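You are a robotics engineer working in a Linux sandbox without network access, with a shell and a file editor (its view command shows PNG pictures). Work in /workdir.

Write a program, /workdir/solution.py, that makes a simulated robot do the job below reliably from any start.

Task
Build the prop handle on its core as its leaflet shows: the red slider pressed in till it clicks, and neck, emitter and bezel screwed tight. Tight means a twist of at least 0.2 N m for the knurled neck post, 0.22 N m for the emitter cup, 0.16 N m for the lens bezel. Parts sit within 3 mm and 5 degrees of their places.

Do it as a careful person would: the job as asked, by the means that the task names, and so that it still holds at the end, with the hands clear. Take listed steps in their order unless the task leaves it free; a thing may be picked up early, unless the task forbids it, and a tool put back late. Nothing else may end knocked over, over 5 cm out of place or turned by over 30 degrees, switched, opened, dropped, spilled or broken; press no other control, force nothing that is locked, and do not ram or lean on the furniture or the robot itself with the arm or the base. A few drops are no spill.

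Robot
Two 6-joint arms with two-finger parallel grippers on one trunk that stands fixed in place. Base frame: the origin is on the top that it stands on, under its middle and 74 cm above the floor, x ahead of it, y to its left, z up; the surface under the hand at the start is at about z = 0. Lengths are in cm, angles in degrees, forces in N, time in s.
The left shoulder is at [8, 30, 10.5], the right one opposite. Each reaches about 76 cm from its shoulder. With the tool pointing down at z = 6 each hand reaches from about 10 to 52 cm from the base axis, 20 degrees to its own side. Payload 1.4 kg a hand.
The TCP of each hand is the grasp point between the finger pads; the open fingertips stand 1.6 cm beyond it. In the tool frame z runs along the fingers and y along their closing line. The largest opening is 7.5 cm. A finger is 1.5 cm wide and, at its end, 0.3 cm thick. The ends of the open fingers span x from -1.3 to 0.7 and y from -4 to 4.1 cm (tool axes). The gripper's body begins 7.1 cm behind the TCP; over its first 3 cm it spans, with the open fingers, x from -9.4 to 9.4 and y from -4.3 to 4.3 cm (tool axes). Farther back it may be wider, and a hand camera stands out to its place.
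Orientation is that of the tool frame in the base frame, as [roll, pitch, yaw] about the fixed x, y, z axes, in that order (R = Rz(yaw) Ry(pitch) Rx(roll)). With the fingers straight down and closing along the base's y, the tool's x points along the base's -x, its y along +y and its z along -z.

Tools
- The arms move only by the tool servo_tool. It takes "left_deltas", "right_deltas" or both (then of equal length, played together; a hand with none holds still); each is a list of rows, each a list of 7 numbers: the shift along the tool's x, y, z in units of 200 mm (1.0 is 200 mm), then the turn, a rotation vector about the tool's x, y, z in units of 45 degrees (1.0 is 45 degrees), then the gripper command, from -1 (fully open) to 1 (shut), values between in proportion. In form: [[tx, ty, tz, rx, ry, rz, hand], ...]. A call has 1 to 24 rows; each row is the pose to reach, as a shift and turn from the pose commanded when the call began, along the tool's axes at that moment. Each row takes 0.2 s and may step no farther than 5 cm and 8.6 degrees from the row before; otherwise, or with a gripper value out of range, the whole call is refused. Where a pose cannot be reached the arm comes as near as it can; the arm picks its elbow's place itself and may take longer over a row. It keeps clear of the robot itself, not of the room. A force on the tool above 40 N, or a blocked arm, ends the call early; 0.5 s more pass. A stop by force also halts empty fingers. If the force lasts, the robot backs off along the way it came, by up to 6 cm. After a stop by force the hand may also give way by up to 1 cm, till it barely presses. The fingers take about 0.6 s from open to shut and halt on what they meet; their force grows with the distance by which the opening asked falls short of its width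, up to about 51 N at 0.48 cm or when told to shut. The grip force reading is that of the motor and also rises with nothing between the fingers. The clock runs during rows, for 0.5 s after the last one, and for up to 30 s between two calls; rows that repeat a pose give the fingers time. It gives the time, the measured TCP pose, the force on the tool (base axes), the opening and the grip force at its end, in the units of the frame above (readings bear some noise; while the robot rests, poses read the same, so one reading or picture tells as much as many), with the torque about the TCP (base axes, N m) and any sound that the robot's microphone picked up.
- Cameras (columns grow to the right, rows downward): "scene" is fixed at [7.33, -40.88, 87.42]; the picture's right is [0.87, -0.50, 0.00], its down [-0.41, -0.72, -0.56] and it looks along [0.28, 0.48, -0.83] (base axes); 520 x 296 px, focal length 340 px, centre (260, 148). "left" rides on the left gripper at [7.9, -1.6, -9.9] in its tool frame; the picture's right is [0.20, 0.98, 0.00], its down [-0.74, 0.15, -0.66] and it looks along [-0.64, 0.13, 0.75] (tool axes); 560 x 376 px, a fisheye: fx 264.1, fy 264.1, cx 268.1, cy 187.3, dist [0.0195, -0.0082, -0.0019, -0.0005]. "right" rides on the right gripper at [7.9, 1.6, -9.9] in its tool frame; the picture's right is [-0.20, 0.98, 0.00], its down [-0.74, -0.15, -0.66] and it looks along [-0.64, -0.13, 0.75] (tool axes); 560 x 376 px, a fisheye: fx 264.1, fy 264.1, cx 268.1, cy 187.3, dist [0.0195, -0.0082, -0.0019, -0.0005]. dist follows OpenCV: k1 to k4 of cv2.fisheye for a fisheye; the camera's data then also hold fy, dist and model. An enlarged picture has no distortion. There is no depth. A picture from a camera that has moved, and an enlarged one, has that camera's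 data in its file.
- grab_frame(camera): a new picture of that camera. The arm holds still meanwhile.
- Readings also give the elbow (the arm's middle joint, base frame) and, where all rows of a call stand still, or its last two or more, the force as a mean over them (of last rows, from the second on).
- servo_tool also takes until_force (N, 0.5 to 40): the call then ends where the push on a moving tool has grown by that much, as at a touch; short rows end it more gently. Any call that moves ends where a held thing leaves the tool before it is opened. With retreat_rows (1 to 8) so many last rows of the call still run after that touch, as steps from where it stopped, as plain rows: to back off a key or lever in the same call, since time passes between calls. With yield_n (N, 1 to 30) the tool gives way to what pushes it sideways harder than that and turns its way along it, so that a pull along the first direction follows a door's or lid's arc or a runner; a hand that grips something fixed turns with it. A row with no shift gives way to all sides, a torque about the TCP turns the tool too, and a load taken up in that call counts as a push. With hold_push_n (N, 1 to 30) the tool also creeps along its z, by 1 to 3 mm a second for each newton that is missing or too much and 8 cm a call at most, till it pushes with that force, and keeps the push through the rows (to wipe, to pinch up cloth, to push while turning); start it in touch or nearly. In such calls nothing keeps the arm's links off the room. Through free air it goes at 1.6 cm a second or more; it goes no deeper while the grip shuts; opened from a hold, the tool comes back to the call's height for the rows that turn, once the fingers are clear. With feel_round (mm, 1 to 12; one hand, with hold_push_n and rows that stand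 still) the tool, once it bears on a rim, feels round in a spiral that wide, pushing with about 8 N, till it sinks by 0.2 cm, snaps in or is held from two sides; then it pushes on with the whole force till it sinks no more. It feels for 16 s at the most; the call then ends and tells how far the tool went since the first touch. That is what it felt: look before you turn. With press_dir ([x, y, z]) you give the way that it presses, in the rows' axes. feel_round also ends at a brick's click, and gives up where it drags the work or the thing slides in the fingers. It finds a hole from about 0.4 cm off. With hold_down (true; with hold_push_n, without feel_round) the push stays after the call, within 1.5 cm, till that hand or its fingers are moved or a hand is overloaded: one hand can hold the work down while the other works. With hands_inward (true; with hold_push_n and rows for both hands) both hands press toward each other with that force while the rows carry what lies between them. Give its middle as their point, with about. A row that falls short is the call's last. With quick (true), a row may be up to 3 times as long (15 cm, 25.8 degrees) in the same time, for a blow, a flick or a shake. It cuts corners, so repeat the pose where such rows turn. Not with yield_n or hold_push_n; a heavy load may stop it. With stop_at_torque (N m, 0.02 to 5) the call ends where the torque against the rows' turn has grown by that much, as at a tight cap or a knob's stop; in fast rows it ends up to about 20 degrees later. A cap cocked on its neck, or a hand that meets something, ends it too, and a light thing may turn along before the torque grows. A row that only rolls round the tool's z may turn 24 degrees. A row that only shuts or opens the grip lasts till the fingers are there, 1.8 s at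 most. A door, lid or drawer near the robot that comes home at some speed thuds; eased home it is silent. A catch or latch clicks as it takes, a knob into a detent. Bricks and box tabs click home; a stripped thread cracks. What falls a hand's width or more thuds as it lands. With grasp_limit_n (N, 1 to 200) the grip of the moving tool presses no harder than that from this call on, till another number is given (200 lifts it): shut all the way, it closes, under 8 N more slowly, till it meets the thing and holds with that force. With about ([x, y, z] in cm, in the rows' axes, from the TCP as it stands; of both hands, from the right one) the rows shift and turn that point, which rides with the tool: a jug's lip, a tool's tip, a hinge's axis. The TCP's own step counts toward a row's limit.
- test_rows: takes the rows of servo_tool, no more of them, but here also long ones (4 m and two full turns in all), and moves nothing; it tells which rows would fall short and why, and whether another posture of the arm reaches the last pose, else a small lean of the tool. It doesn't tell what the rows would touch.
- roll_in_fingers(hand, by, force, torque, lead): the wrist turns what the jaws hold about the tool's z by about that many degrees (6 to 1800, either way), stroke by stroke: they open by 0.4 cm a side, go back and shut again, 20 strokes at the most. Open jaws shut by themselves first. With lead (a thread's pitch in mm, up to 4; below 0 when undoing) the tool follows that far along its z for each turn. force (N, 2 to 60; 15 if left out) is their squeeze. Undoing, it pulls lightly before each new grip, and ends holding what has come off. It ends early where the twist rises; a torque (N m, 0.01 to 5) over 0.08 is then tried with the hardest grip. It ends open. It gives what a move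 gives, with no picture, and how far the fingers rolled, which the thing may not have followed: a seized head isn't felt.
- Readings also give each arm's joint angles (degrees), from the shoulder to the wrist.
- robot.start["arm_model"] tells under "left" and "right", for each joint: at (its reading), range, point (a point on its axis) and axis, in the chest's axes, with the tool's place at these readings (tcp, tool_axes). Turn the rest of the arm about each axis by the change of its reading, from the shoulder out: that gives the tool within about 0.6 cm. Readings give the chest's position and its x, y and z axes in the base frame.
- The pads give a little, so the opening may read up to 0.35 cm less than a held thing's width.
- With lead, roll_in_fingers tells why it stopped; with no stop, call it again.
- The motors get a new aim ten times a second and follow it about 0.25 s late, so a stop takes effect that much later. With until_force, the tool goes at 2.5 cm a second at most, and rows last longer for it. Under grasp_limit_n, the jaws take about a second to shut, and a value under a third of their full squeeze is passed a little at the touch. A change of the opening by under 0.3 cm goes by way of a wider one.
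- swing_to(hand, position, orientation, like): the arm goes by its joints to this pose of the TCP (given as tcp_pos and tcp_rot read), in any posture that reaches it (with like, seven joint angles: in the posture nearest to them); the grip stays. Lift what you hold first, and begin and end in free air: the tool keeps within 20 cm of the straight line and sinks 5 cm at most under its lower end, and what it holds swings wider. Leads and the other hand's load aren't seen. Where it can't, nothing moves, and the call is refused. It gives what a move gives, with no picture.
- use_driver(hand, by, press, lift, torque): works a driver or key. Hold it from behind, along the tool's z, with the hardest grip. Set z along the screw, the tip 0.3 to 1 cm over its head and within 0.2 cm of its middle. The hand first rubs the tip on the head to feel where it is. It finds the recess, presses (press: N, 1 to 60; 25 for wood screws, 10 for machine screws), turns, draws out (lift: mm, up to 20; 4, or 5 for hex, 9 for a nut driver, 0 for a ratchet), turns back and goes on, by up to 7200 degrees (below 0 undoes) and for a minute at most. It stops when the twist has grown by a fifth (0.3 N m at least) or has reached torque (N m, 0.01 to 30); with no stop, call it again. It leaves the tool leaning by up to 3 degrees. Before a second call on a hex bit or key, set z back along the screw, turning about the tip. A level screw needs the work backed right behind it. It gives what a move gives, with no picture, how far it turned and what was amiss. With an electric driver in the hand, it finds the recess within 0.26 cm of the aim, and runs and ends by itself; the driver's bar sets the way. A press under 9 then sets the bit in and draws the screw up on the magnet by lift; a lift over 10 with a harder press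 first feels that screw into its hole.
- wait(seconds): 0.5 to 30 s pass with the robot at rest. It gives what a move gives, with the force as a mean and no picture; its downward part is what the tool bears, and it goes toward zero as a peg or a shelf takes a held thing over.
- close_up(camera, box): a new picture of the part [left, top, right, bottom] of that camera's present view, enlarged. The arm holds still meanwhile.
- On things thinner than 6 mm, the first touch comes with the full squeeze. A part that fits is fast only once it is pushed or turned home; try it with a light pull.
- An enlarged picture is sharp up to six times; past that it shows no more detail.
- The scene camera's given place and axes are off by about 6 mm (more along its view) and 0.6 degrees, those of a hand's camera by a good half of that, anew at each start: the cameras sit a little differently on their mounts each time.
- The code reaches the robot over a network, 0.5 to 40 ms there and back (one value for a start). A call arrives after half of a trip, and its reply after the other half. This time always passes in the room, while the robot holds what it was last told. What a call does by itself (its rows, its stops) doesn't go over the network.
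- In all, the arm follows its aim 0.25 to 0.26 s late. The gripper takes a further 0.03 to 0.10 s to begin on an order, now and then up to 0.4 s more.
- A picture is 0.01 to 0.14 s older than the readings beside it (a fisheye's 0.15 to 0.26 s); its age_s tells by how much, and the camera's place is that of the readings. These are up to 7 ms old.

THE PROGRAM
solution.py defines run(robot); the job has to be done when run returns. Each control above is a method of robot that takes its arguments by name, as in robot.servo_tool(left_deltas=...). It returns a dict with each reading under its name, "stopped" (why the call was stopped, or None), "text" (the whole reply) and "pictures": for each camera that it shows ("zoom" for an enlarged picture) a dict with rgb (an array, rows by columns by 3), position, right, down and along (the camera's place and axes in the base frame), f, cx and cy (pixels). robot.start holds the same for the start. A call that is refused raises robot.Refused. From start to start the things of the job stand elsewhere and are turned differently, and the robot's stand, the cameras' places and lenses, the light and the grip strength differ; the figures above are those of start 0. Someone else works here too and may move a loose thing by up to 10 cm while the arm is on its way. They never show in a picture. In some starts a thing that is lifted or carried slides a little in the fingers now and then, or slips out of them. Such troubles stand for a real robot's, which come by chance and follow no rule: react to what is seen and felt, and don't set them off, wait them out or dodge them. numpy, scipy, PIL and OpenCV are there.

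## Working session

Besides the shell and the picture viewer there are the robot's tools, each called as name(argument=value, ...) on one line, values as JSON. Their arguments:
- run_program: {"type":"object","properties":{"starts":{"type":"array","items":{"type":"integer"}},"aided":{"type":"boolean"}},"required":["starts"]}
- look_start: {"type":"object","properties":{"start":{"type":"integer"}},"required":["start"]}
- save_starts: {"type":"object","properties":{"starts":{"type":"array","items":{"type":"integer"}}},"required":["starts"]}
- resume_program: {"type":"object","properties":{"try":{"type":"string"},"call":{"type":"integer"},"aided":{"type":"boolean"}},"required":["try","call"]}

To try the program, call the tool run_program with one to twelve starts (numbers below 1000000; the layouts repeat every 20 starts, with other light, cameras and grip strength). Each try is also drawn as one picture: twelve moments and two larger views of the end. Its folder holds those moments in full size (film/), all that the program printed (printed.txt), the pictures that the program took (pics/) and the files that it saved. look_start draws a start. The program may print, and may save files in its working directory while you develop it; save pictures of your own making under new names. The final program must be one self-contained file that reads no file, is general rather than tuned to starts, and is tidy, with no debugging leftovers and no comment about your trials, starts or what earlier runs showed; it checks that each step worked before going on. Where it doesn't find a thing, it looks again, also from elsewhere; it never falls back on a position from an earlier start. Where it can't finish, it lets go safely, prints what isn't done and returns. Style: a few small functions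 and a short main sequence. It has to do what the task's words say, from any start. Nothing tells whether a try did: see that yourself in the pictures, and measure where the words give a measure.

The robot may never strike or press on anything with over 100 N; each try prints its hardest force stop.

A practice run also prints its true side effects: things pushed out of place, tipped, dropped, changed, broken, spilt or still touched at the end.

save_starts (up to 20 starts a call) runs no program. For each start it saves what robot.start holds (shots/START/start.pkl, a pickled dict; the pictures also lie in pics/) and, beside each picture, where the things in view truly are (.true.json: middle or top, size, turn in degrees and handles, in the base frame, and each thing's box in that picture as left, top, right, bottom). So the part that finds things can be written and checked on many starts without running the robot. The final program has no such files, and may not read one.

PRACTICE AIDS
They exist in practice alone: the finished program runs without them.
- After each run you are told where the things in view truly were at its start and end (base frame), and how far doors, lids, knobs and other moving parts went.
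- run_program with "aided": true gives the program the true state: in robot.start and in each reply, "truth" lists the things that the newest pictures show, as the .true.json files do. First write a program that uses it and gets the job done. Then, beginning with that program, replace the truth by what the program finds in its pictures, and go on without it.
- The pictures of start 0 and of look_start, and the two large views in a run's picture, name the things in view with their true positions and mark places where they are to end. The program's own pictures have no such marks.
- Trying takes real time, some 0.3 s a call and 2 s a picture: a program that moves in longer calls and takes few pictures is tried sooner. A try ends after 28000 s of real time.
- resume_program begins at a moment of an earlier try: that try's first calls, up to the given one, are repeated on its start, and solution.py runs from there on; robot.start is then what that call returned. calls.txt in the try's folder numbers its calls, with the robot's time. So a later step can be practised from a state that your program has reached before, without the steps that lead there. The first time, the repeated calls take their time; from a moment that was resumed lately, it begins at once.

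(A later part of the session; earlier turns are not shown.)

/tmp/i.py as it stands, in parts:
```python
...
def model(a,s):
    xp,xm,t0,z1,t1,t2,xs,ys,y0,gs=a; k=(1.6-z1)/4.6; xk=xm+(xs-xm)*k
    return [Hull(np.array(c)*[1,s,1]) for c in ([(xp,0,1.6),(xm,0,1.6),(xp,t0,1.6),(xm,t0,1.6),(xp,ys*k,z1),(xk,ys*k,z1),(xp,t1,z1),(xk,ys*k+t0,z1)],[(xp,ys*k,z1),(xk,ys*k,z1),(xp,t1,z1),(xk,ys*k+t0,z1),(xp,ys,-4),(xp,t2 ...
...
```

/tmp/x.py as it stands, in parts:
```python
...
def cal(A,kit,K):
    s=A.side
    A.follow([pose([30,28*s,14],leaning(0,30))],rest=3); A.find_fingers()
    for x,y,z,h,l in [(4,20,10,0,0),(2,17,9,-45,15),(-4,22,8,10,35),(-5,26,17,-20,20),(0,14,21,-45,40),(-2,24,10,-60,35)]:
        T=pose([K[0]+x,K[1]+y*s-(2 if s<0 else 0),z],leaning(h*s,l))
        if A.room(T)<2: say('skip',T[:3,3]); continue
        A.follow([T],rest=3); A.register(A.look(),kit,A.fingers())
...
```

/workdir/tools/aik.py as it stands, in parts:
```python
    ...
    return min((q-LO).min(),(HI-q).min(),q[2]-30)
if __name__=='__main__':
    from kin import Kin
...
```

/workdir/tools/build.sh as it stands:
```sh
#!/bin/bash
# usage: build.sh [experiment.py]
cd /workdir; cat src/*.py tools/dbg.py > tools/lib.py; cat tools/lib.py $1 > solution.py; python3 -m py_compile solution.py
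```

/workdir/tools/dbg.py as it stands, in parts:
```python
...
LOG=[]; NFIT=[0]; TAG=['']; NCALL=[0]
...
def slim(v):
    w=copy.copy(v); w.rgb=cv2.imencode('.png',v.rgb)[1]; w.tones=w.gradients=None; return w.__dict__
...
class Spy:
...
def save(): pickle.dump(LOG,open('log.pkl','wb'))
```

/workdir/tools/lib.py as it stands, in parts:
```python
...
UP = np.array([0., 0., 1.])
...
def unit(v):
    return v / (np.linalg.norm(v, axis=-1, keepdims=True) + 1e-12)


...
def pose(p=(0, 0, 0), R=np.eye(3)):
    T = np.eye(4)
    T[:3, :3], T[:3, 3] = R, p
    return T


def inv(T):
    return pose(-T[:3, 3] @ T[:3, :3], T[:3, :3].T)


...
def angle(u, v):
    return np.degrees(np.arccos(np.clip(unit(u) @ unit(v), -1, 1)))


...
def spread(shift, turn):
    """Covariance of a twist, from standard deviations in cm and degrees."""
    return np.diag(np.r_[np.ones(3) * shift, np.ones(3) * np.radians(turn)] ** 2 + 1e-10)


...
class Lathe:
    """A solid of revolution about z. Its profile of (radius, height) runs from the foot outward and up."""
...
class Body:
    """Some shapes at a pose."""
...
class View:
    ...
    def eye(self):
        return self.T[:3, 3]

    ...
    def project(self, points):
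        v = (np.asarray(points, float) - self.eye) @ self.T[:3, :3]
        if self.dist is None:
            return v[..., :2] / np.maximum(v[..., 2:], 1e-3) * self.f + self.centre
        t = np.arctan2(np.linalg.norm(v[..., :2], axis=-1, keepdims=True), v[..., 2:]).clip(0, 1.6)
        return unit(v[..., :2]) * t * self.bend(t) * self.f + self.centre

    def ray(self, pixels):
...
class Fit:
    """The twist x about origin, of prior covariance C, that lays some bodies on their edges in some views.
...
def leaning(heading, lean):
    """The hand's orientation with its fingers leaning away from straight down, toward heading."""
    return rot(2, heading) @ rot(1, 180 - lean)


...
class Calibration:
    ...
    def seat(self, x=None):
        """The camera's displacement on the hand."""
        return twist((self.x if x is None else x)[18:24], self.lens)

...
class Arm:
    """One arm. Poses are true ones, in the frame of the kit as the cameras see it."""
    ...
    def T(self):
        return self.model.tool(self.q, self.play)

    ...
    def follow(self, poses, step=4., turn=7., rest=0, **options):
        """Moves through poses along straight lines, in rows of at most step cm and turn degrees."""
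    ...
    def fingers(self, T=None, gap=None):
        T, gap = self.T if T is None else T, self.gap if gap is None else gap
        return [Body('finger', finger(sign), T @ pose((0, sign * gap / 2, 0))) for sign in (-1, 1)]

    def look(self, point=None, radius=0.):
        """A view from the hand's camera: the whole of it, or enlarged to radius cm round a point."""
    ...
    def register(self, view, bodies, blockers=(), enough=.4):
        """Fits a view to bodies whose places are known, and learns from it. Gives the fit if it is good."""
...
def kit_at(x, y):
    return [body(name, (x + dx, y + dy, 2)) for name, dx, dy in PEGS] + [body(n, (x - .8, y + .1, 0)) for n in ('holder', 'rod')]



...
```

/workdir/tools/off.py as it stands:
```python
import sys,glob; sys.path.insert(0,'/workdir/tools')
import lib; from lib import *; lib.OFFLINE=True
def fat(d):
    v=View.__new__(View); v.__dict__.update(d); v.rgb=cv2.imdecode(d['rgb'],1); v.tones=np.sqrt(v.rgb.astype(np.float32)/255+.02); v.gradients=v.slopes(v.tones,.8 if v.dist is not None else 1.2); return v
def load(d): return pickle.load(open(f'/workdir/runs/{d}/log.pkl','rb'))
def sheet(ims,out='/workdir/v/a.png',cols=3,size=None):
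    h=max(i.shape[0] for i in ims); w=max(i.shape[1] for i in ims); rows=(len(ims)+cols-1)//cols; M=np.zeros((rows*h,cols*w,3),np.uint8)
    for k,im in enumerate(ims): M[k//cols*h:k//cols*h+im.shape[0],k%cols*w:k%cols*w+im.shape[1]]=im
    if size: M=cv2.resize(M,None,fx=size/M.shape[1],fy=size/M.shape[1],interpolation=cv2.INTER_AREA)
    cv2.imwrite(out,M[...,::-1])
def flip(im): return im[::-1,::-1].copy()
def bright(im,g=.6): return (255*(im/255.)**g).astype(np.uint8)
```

View /workdir/v/a.png

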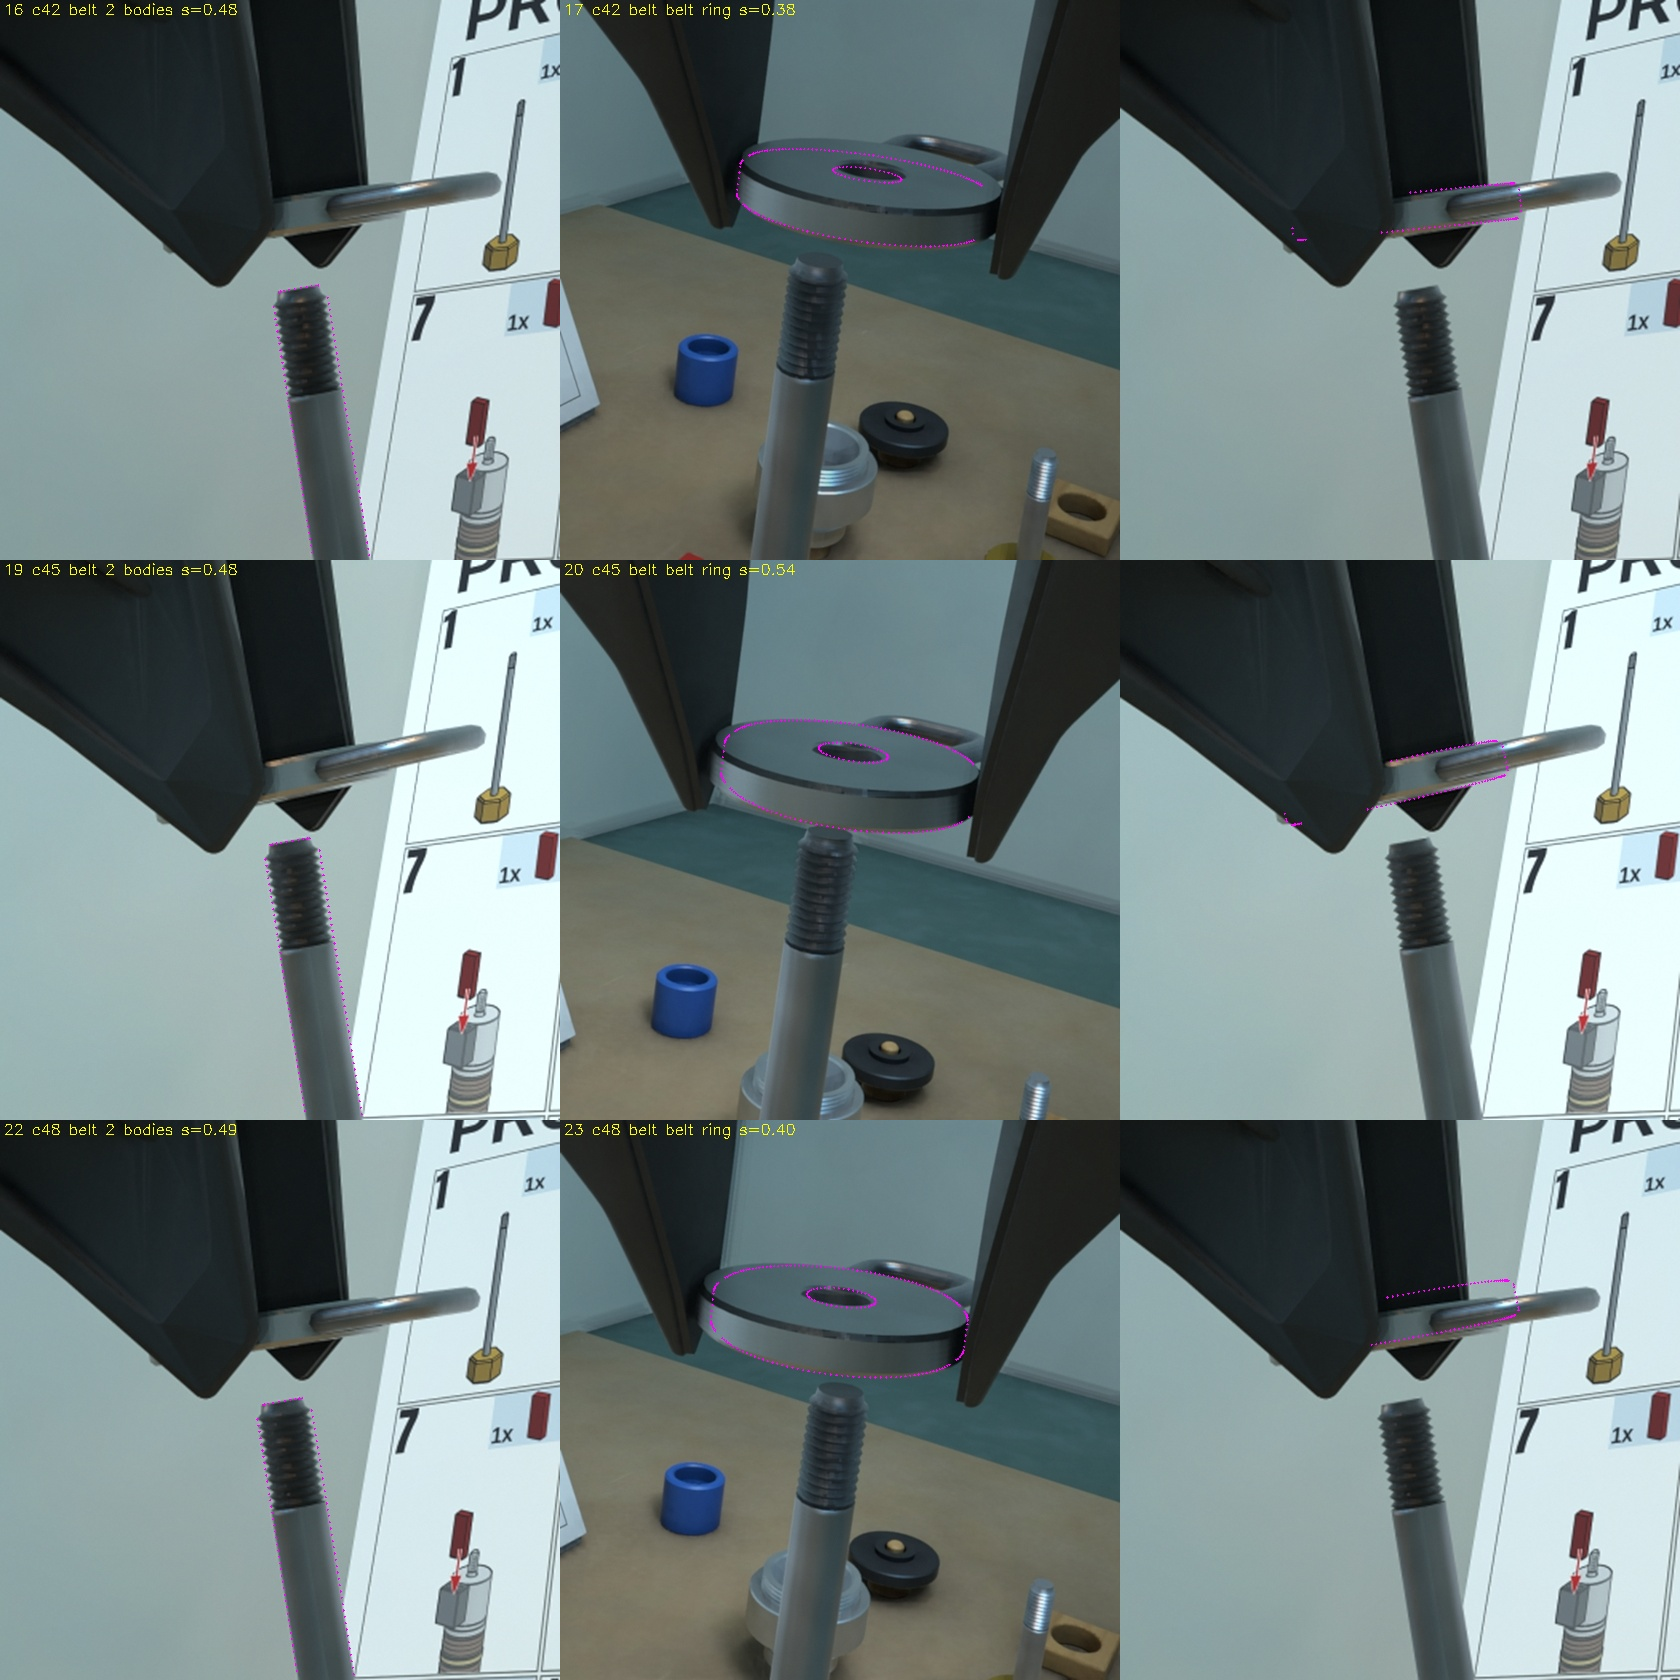

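```bash
cd /workdir; export OMP_NUM_THREADS=1 OPENBLAS_NUM_THREADS=1; python3 - <<'E'
import sys; sys.path.insert(0,'tools')
from off import *
E=[e for e in load('010_start0') if e['kind']=='cal' and e['ok'] and e['arm']=='right']
for e in E[:24]:
    v=fat(e['view']); hsv=cv2.cvtColor(v.rgb,cv2.COLOR_RGB2HSV); m=((hsv[...,0]<16)&(hsv[...,0]>6)&(hsv[...,1]>140)&(hsv[...,2]>70)).astype(np.uint8)
    n,l,st,c=cv2.connectedComponentsWithStats(m)
    out=[(v.eye+v.ray(c[i])*(2.7-v.eye[2])/v.ray(c[i])[2])[:2].round(1).tolist() for i in range(1,n) if st[i,4]>300]
    if out: print(out,end=';')
E
cat > exp/e2.py <<'E'
def run(robot):
    robot=Spy(robot); K=(34.3,4); kit=kit_at(*K); L,R=Arm(robot,'left'),Arm(robot,'right')
    cal(L,kit,K); cal(R,kit,K); core=kit[-1].p
    P={b.name:b.p+[0,0,b.shapes[0].top/2] for b in kit[:-2]}; P['brass spacer']=kit[8].p+.25*UP; P['leather ring']=kit[2].p+.8*UP
    P.update(slider=np.array([42.1,-7,3.3]),lamp=np.array([51.5,-21.6,2.3]),lens=np.array([46.7,0,2.2]),bezel=np.array([BX,BY,2.6]),holder=core+3*UP,rod=core+17.5*UP)
    rad=dict(housing=3.6,neck=3.4,holder=5,cup=2.8,bezel=3); rad['belt ring']=3.8
    def shots(A,T,names):
        A.follow([pose([*A.T[:2,3],13],A.T[:3,:3]),pose([*T[:2,3],max(13,T[2,3])],T[:3,:3]),T],rest=3); v=A.look(); A.register(v,kit,A.fingers()); D=v.T@inv(A.T@A.model.seat()@A.mount); n=len(LOG); LOG.append(dict(tag='fish',view=slim(v),T=A.T))
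        for k in names:
            z=A.look(P[k],rad.get(k,2.4)); z.T=D@z.T; LOG.append(dict(tag=k,view=slim(z),fish=n))
    shots(L,pose([23,22,6],leaning(-10,42)),['belt ring','brass spacer','leather ring','housing','collar','holder'])
    shots(L,pose([30,25,8.5],leaning(-70,42)),['belt ring','brass spacer','holder'])
    shots(L,pose([33,24,10],leaning(-10,0)),['belt ring','leather ring','housing','collar','brass spacer'])
    shots(L,pose([39,36,9],leaning(-60,35)),['collar','housing'])
    shots(L,pose([30,10,20],leaning(-50,45)),['rod'])
    L.follow([pose([30,25,16],leaning(-20,30))])
    shots(R,pose([24,-14,6.5],leaning(10,42)),['small fin','large fin','neck','cup','slider','medium fin','lens','holder'])
    shots(R,pose([44,-24,7],leaning(10,42)),['lamp'])
    shots(R,pose([43,-6,8],leaning(50,35)),['lens'])
    shots(R,pose([36,-27,6.5],leaning(40,42)),['cup','medium fin','neck','slider'])
    shots(R,pose([23,-29,6.5],leaning(80,42)),['bezel','copper ring'])
    shots(R,pose([26,-20,10],leaning(40,0)),['bezel','copper ring','small fin'])
    shots(R,pose([43,-14,11],leaning(10,0)),['cup','slider','lamp','large fin','neck'])
    save()
E
```

```text
[[26.3, -22.6]];[[18.3, -19.6], [26.1, -22.4]];[[19.9, -20.1], [26.1, -22.5]];[[26.1, -22.5]];[[26.5, -22.7]];[[26.3, -22.4]];[[26.7, -22.8], [64.1, -5.9]];[[26.6, -22.3], [61.6, -7.9]];[[26.4, -22.0], [64.8, -9.2]];[[26.1, -22.8]];[[26.2, -22.7]];[[26.4, -22.3]];[[26.1, -22.4]];[[26.2, -22.5]];[[19.7, -19.1], [26.1, -22.5]];
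```

```bash
cd /workdir; sed -i 's/BX,BY/19.3,-19.7/; s/bezel=3)/bezel=3.8)/' exp/e2.py; cat exp/common.py exp/e2.py > /tmp/x.py; tools/build.sh /tmp/x.py
```

```text
(no output)
```

run_program(starts=[0])

```text
start 0: the program ran to its end; ended at 85 s after 94 calls; force stops 0; side effects: none; picture: runs/013_start0/film.png
truly, at the start (base frame, cm): belt ring middle [34.3, 14.1, 2.3], turned -90.0 degrees; ribbed collar middle [42.1, 30.0, 2.5], turned -90.0 degrees; leather grip ring middle [26.5, 22.5, 2.8], turned -90.0 degrees; brass spacer middle [34.3, 37.5, 2.3], turned -90.0 degrees; leather grip ring middle [42.1, 15.0, 2.8], turned -90.0 degrees; brass spacer middle [26.5, 30.0, 2.3], turned -90.0 degrees; leather grip ring middle [34.3, 22.5, 2.8], turned -90.0 degrees; brass spacer middle [26.5, 15.0, 2.3], turned -90.0 degrees; leather grip ring middle [42.1, 22.5, 2.8], turned -90.0 degrees; switch housing middle [33.6, 30.0, 4.1], turned -90.0 degrees; copper ring middle [26.5, -22.6, 2.4], turned -90.0 degrees; small cooling fin middle [26.5, -7.0, 2.5], turned -90.0 degrees; medium cooling fin middle [42.1, -22.6, 2.5], turned -90.0 degrees; large cooling fin middle [34.3, -7.0, 2.5], turned -90.0 degrees; lamp module middle [51.5, -21.6, 2.4], turned 124.0 degrees; green lens middle [46.7, 0.0, 2.2], turned 127.0 degrees
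truly, at the end (base frame, cm): belt ring middle [34.3, 14.1, 2.3], turned -90.0 degrees; ribbed collar middle [42.1, 30.0, 2.5], turned -90.0 degrees; leather grip ring middle [26.5, 22.5, 2.8], turned -90.0 degrees; leather grip ring middle [42.1, 15.0, 2.8], turned -90.0 degrees; brass spacer middle [26.5, 30.0, 2.3], turned -90.0 degrees; leather grip ring middle [34.3, 22.5, 2.8], turned -90.0 degrees; brass spacer middle [26.5, 15.0, 2.3], turned -90.0 degrees; leather grip ring middle [42.1, 22.5, 2.8], turned -90.0 degrees; switch housing middle [33.6, 30.0, 4.1], turned -90.0 degrees; copper ring middle [26.5, -22.6, 2.4], turned -90.0 degrees; small cooling fin middle [26.5, -7.0, 2.5], turned -90.0 degrees; medium cooling fin middle [42.1, -22.6, 2.5], turned -90.0 degrees; large cooling fin middle [34.3, -7.0, 2.5], turned -90.0 degrees; lamp module middle [51.5, -21.6, 2.4], turned 124.0 degrees; green lens middle [46.7, 0.0, 2.2], turned 127.0 degrees; switch slider middle [42.1, -7.0, 3.0], turned -90.0 degrees
```

```bash
cd /workdir; export OMP_NUM_THREADS=1 OPENBLAS_NUM_THREADS=1; cat > /tmp/k.py <<'E'
import sys; sys.path.insert(0,'tools')
from off import *
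L=load('013_start0'); kit=kit_at(34.3,4)
P={b.name:b.p for b in kit}; P['brass spacer']=kit[8].p; P['leather ring']=kit[2].p
P.update(slider=np.array([42.1,-7,1.2]),lamp=np.array([51.5,-21.6,1.2]),lens=np.array([46.7,0,1.2]),bezel=np.array([19.3,-19.7,1.2]))
def rect(v,p,z0,z1,hw,s):
    d=unit((p-v.eye)*[1,1,0]); e=np.cross(d,UP); zz,xx=np.mgrid[z1:z0:-1/s,-hw:hw:1/s]
    u=v.project(p+xx[...,None]*e+zz[...,None]*UP).astype(np.float32); im=bright(cv2.remap(v.rgb,u[...,0],u[...,1],cv2.INTER_CUBIC),.65); g=im.copy()
    for z in np.arange(np.ceil(z0*2)/2,z1,.5): cv2.line(g,(0,int((z1-z)*s)),(2000,int((z1-z)*s)),(255,0,0) if z%1==0 else (255,255,0),1); cv2.putText(im,f'{z:g}',(0,int((z1-z)*s)),0,.35,(255,255,255))
    for x in np.arange(-np.floor(hw*2)/2,hw,.5): cv2.line(g,(int((x+hw)*s),0),(int((x+hw)*s),2000),(255,0,0) if x%1==0 else (255,255,0),1)
    return (im*.7+g*.3).astype(np.uint8)
if __name__=='__main__':
  ims=[]
  for i,e in enumerate(L):
    if e['tag']!='fish':
        v=fat(e['view']); d=P[e['tag']]-v.eye; print(i,e['tag'],round(np.degrees(np.arcsin(-unit(d)[2]))),round(v.f/np.linalg.norm(d)),end='; ')
        im=flip(bright(cv2.resize(v.rgb,(210,210),interpolation=cv2.INTER_AREA),.7)); cv2.putText(im,str(i),(2,14),0,.5,(255,255,0)); ims.append(im)
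  sheet(ims,cols=8)
E
python3 /tmp/k.py
```

```text
1 belt ring 14 67; 2 brass spacer 19 87; 3 leather ring 21 109; 4 housing 14 68; 5 collar 11 57; 6 holder 16 34; 8 belt ring 21 69; 9 brass spacer 23 72; 10 holder 18 51; 12 belt ring 54 54; 13 leather ring 84 77; 14 housing 58 61; 15 collar 45 75; 16 brass spacer 63 52; 18 collar 30 87; 19 housing 34 54; 21 rod 48 69; 23 small fin 22 86; 24 large fin 16 72; 25 neck 17 78; 26 cup 13 64; 27 slider 14 59; 28 medium fin 12 57; 29 lens 11 45; 30 holder 17 31; 32 lamp 22 88; 34 lens 29 87; 36 cup 15 70; 37 medium fin 19 93; 38 neck 18 53; 39 slider 13 49; 41 bezel 20 63; 42 copper ring 19 93; 44 bezel 77 47; 45 copper ring 67 90; 46 small fin 44 62; 48 cup 66 82; 49 slider 61 66; 50 lamp 48 65; 51 large fin 69 51; 52 neck 86 52; 
```

View /workdir/v/a.png

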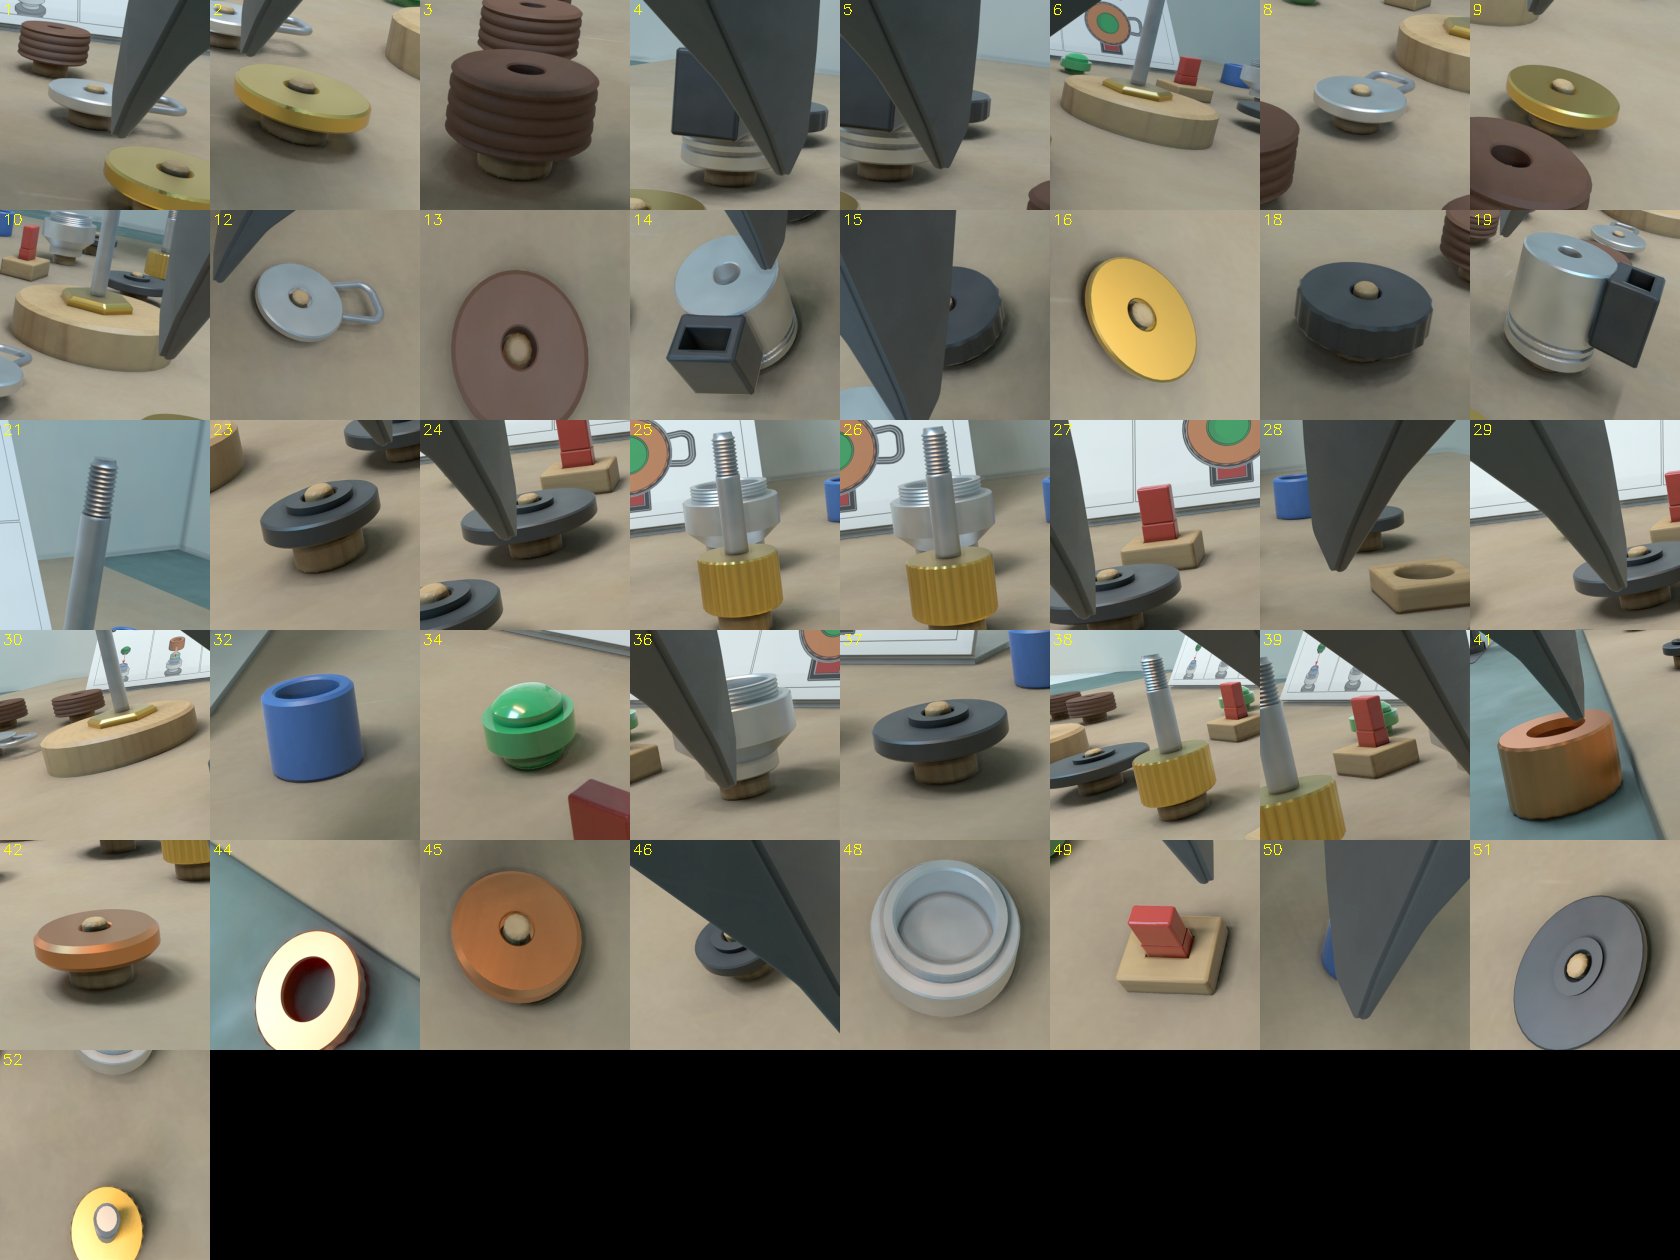

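```bash
cd /workdir; export OMP_NUM_THREADS=1 OPENBLAS_NUM_THREADS=1; cat > /tmp/l.py <<'E'
import sys; sys.path.insert(0,'/tmp')
from k import *
for i in (13,16,3,1): v=fat(L[i]['view']); f=fat(L[L[i]['fish']]['view']); print(v.centre,v.f,angle(v.T[:3,2],f.T[:3,2]))
ims=[]
for i in (8,2,3,18,42,37,32,34,23):
    e=L[i]; v=fat(e['view']); ims.append(rect(v,P[e['tag']]*[1,1,0],.9,4.4,2.3,120))
sheet(ims)
E
python3 /tmp/l.py
```

```text
[ 423.2 1209.1] 1396.1 0.07063707074381007
[ 963.7 1065.6] 1039.8 0.07063707074381007
[173.7 655.3] 1892.9 0.014861481242722034
[737.  554.3] 1727.8 0.014861481242722034
```

View /workdir/v/a.png

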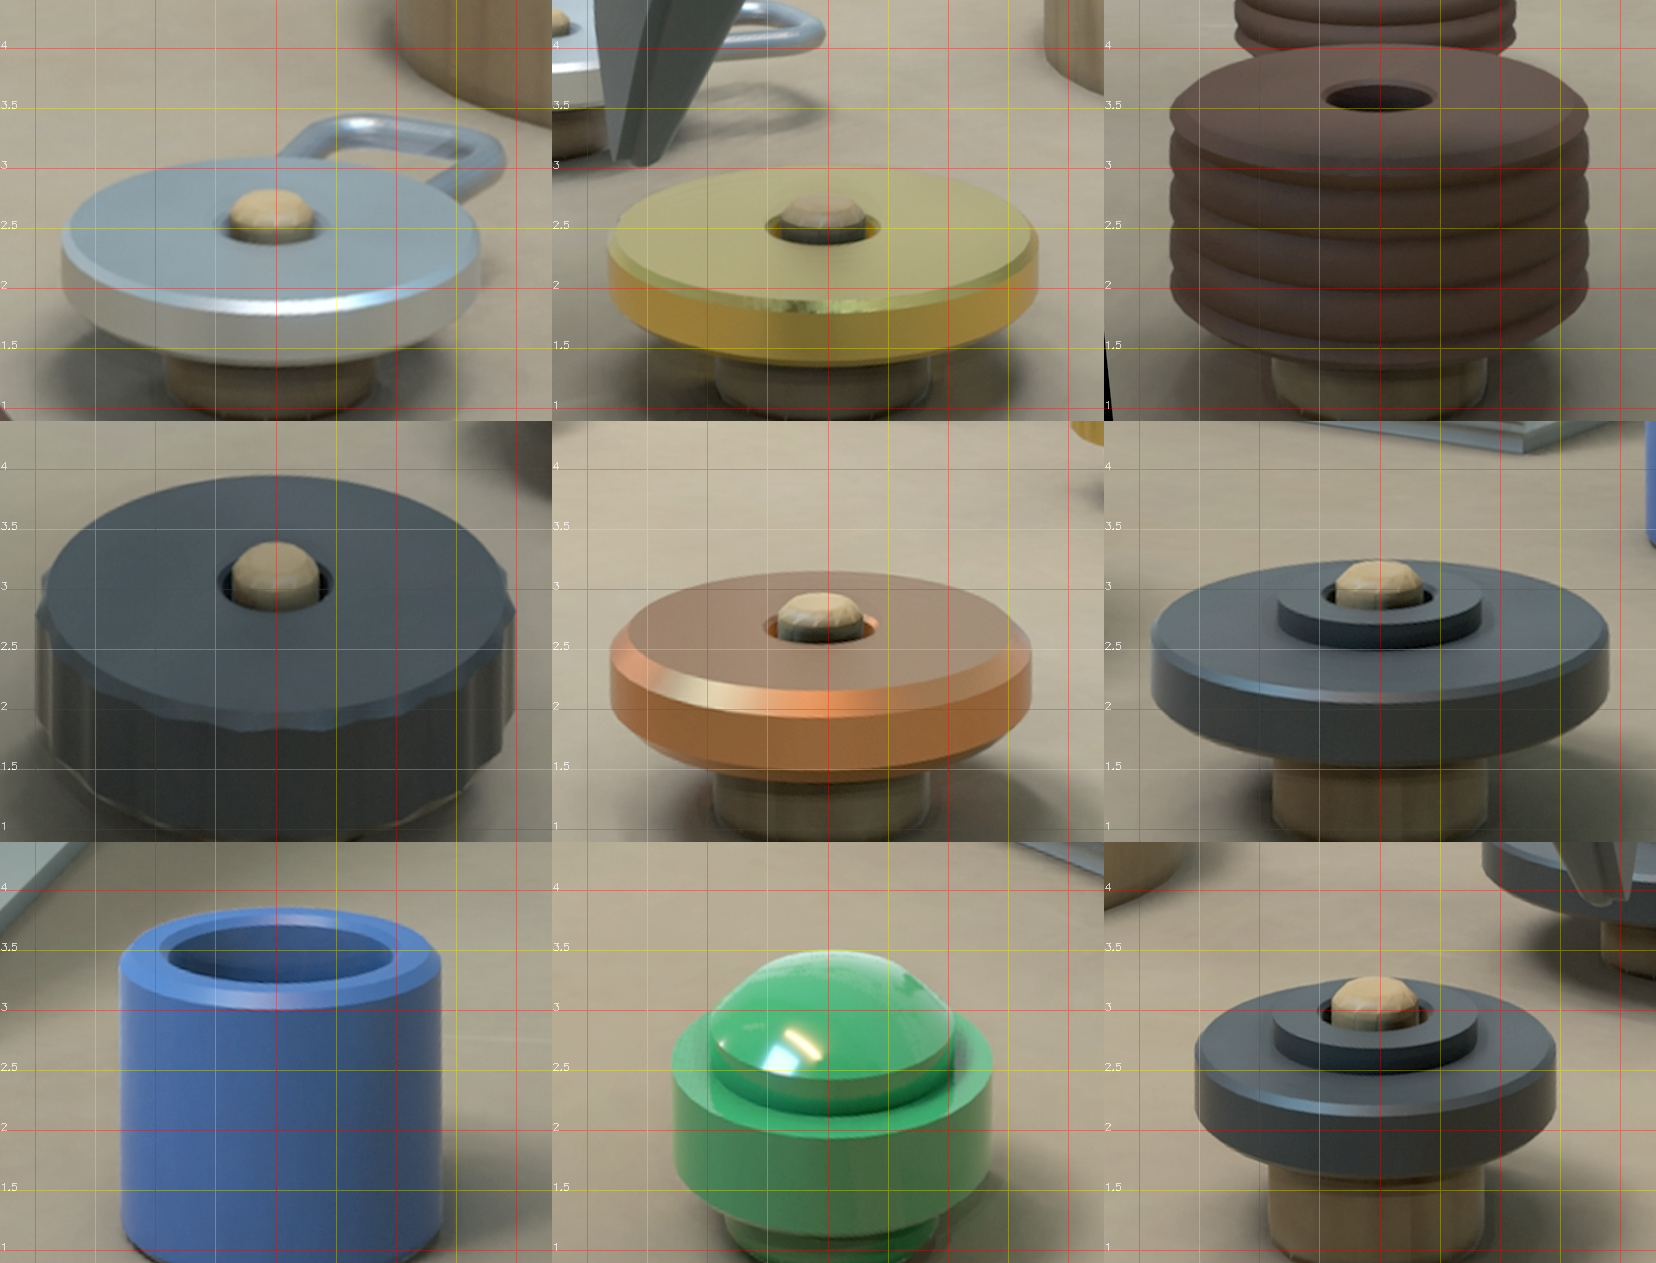

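```bash
cd /workdir; export OMP_NUM_THREADS=1 OPENBLAS_NUM_THREADS=1; cat > /tmp/l.py <<'E'
import sys; sys.path.insert(0,'/tmp')
from k import *
V={i:fat(e['view']) for i,e in enumerate(L)}
bz=Body('bezel',[Lathe((1.75,0),(2.15,0),(2.15,2.7),(2.05,2.8),(1.1,2.8),(1.1,2.4),(1.75,2.4),(1.75,0))],pose((19.3,-19.7,0)))
f=Fit([V[41],V[44]],[bz],bz.p,spread([.8,.8,.05],.1)); print(f.x,f.score); P['bezel']=bz.p+f.x[:3]
ims=[rect(V[41],P['bezel']*[1,1,0],-1,5,2.8,100)]
for i,z0 in ((25,2),(38,2),(36,1),(19,1),(27,.5)):
    e=L[i]; ims.append(rect(V[i],P[e['tag']]*[1,1,0],z0,z0+6,2.8,100))
sheet(ims)
E
python3 /tmp/l.py
```

```text
[-0.96  0.09 -0.11 -0.    0.    0.  ] 0.5538845524253788
```

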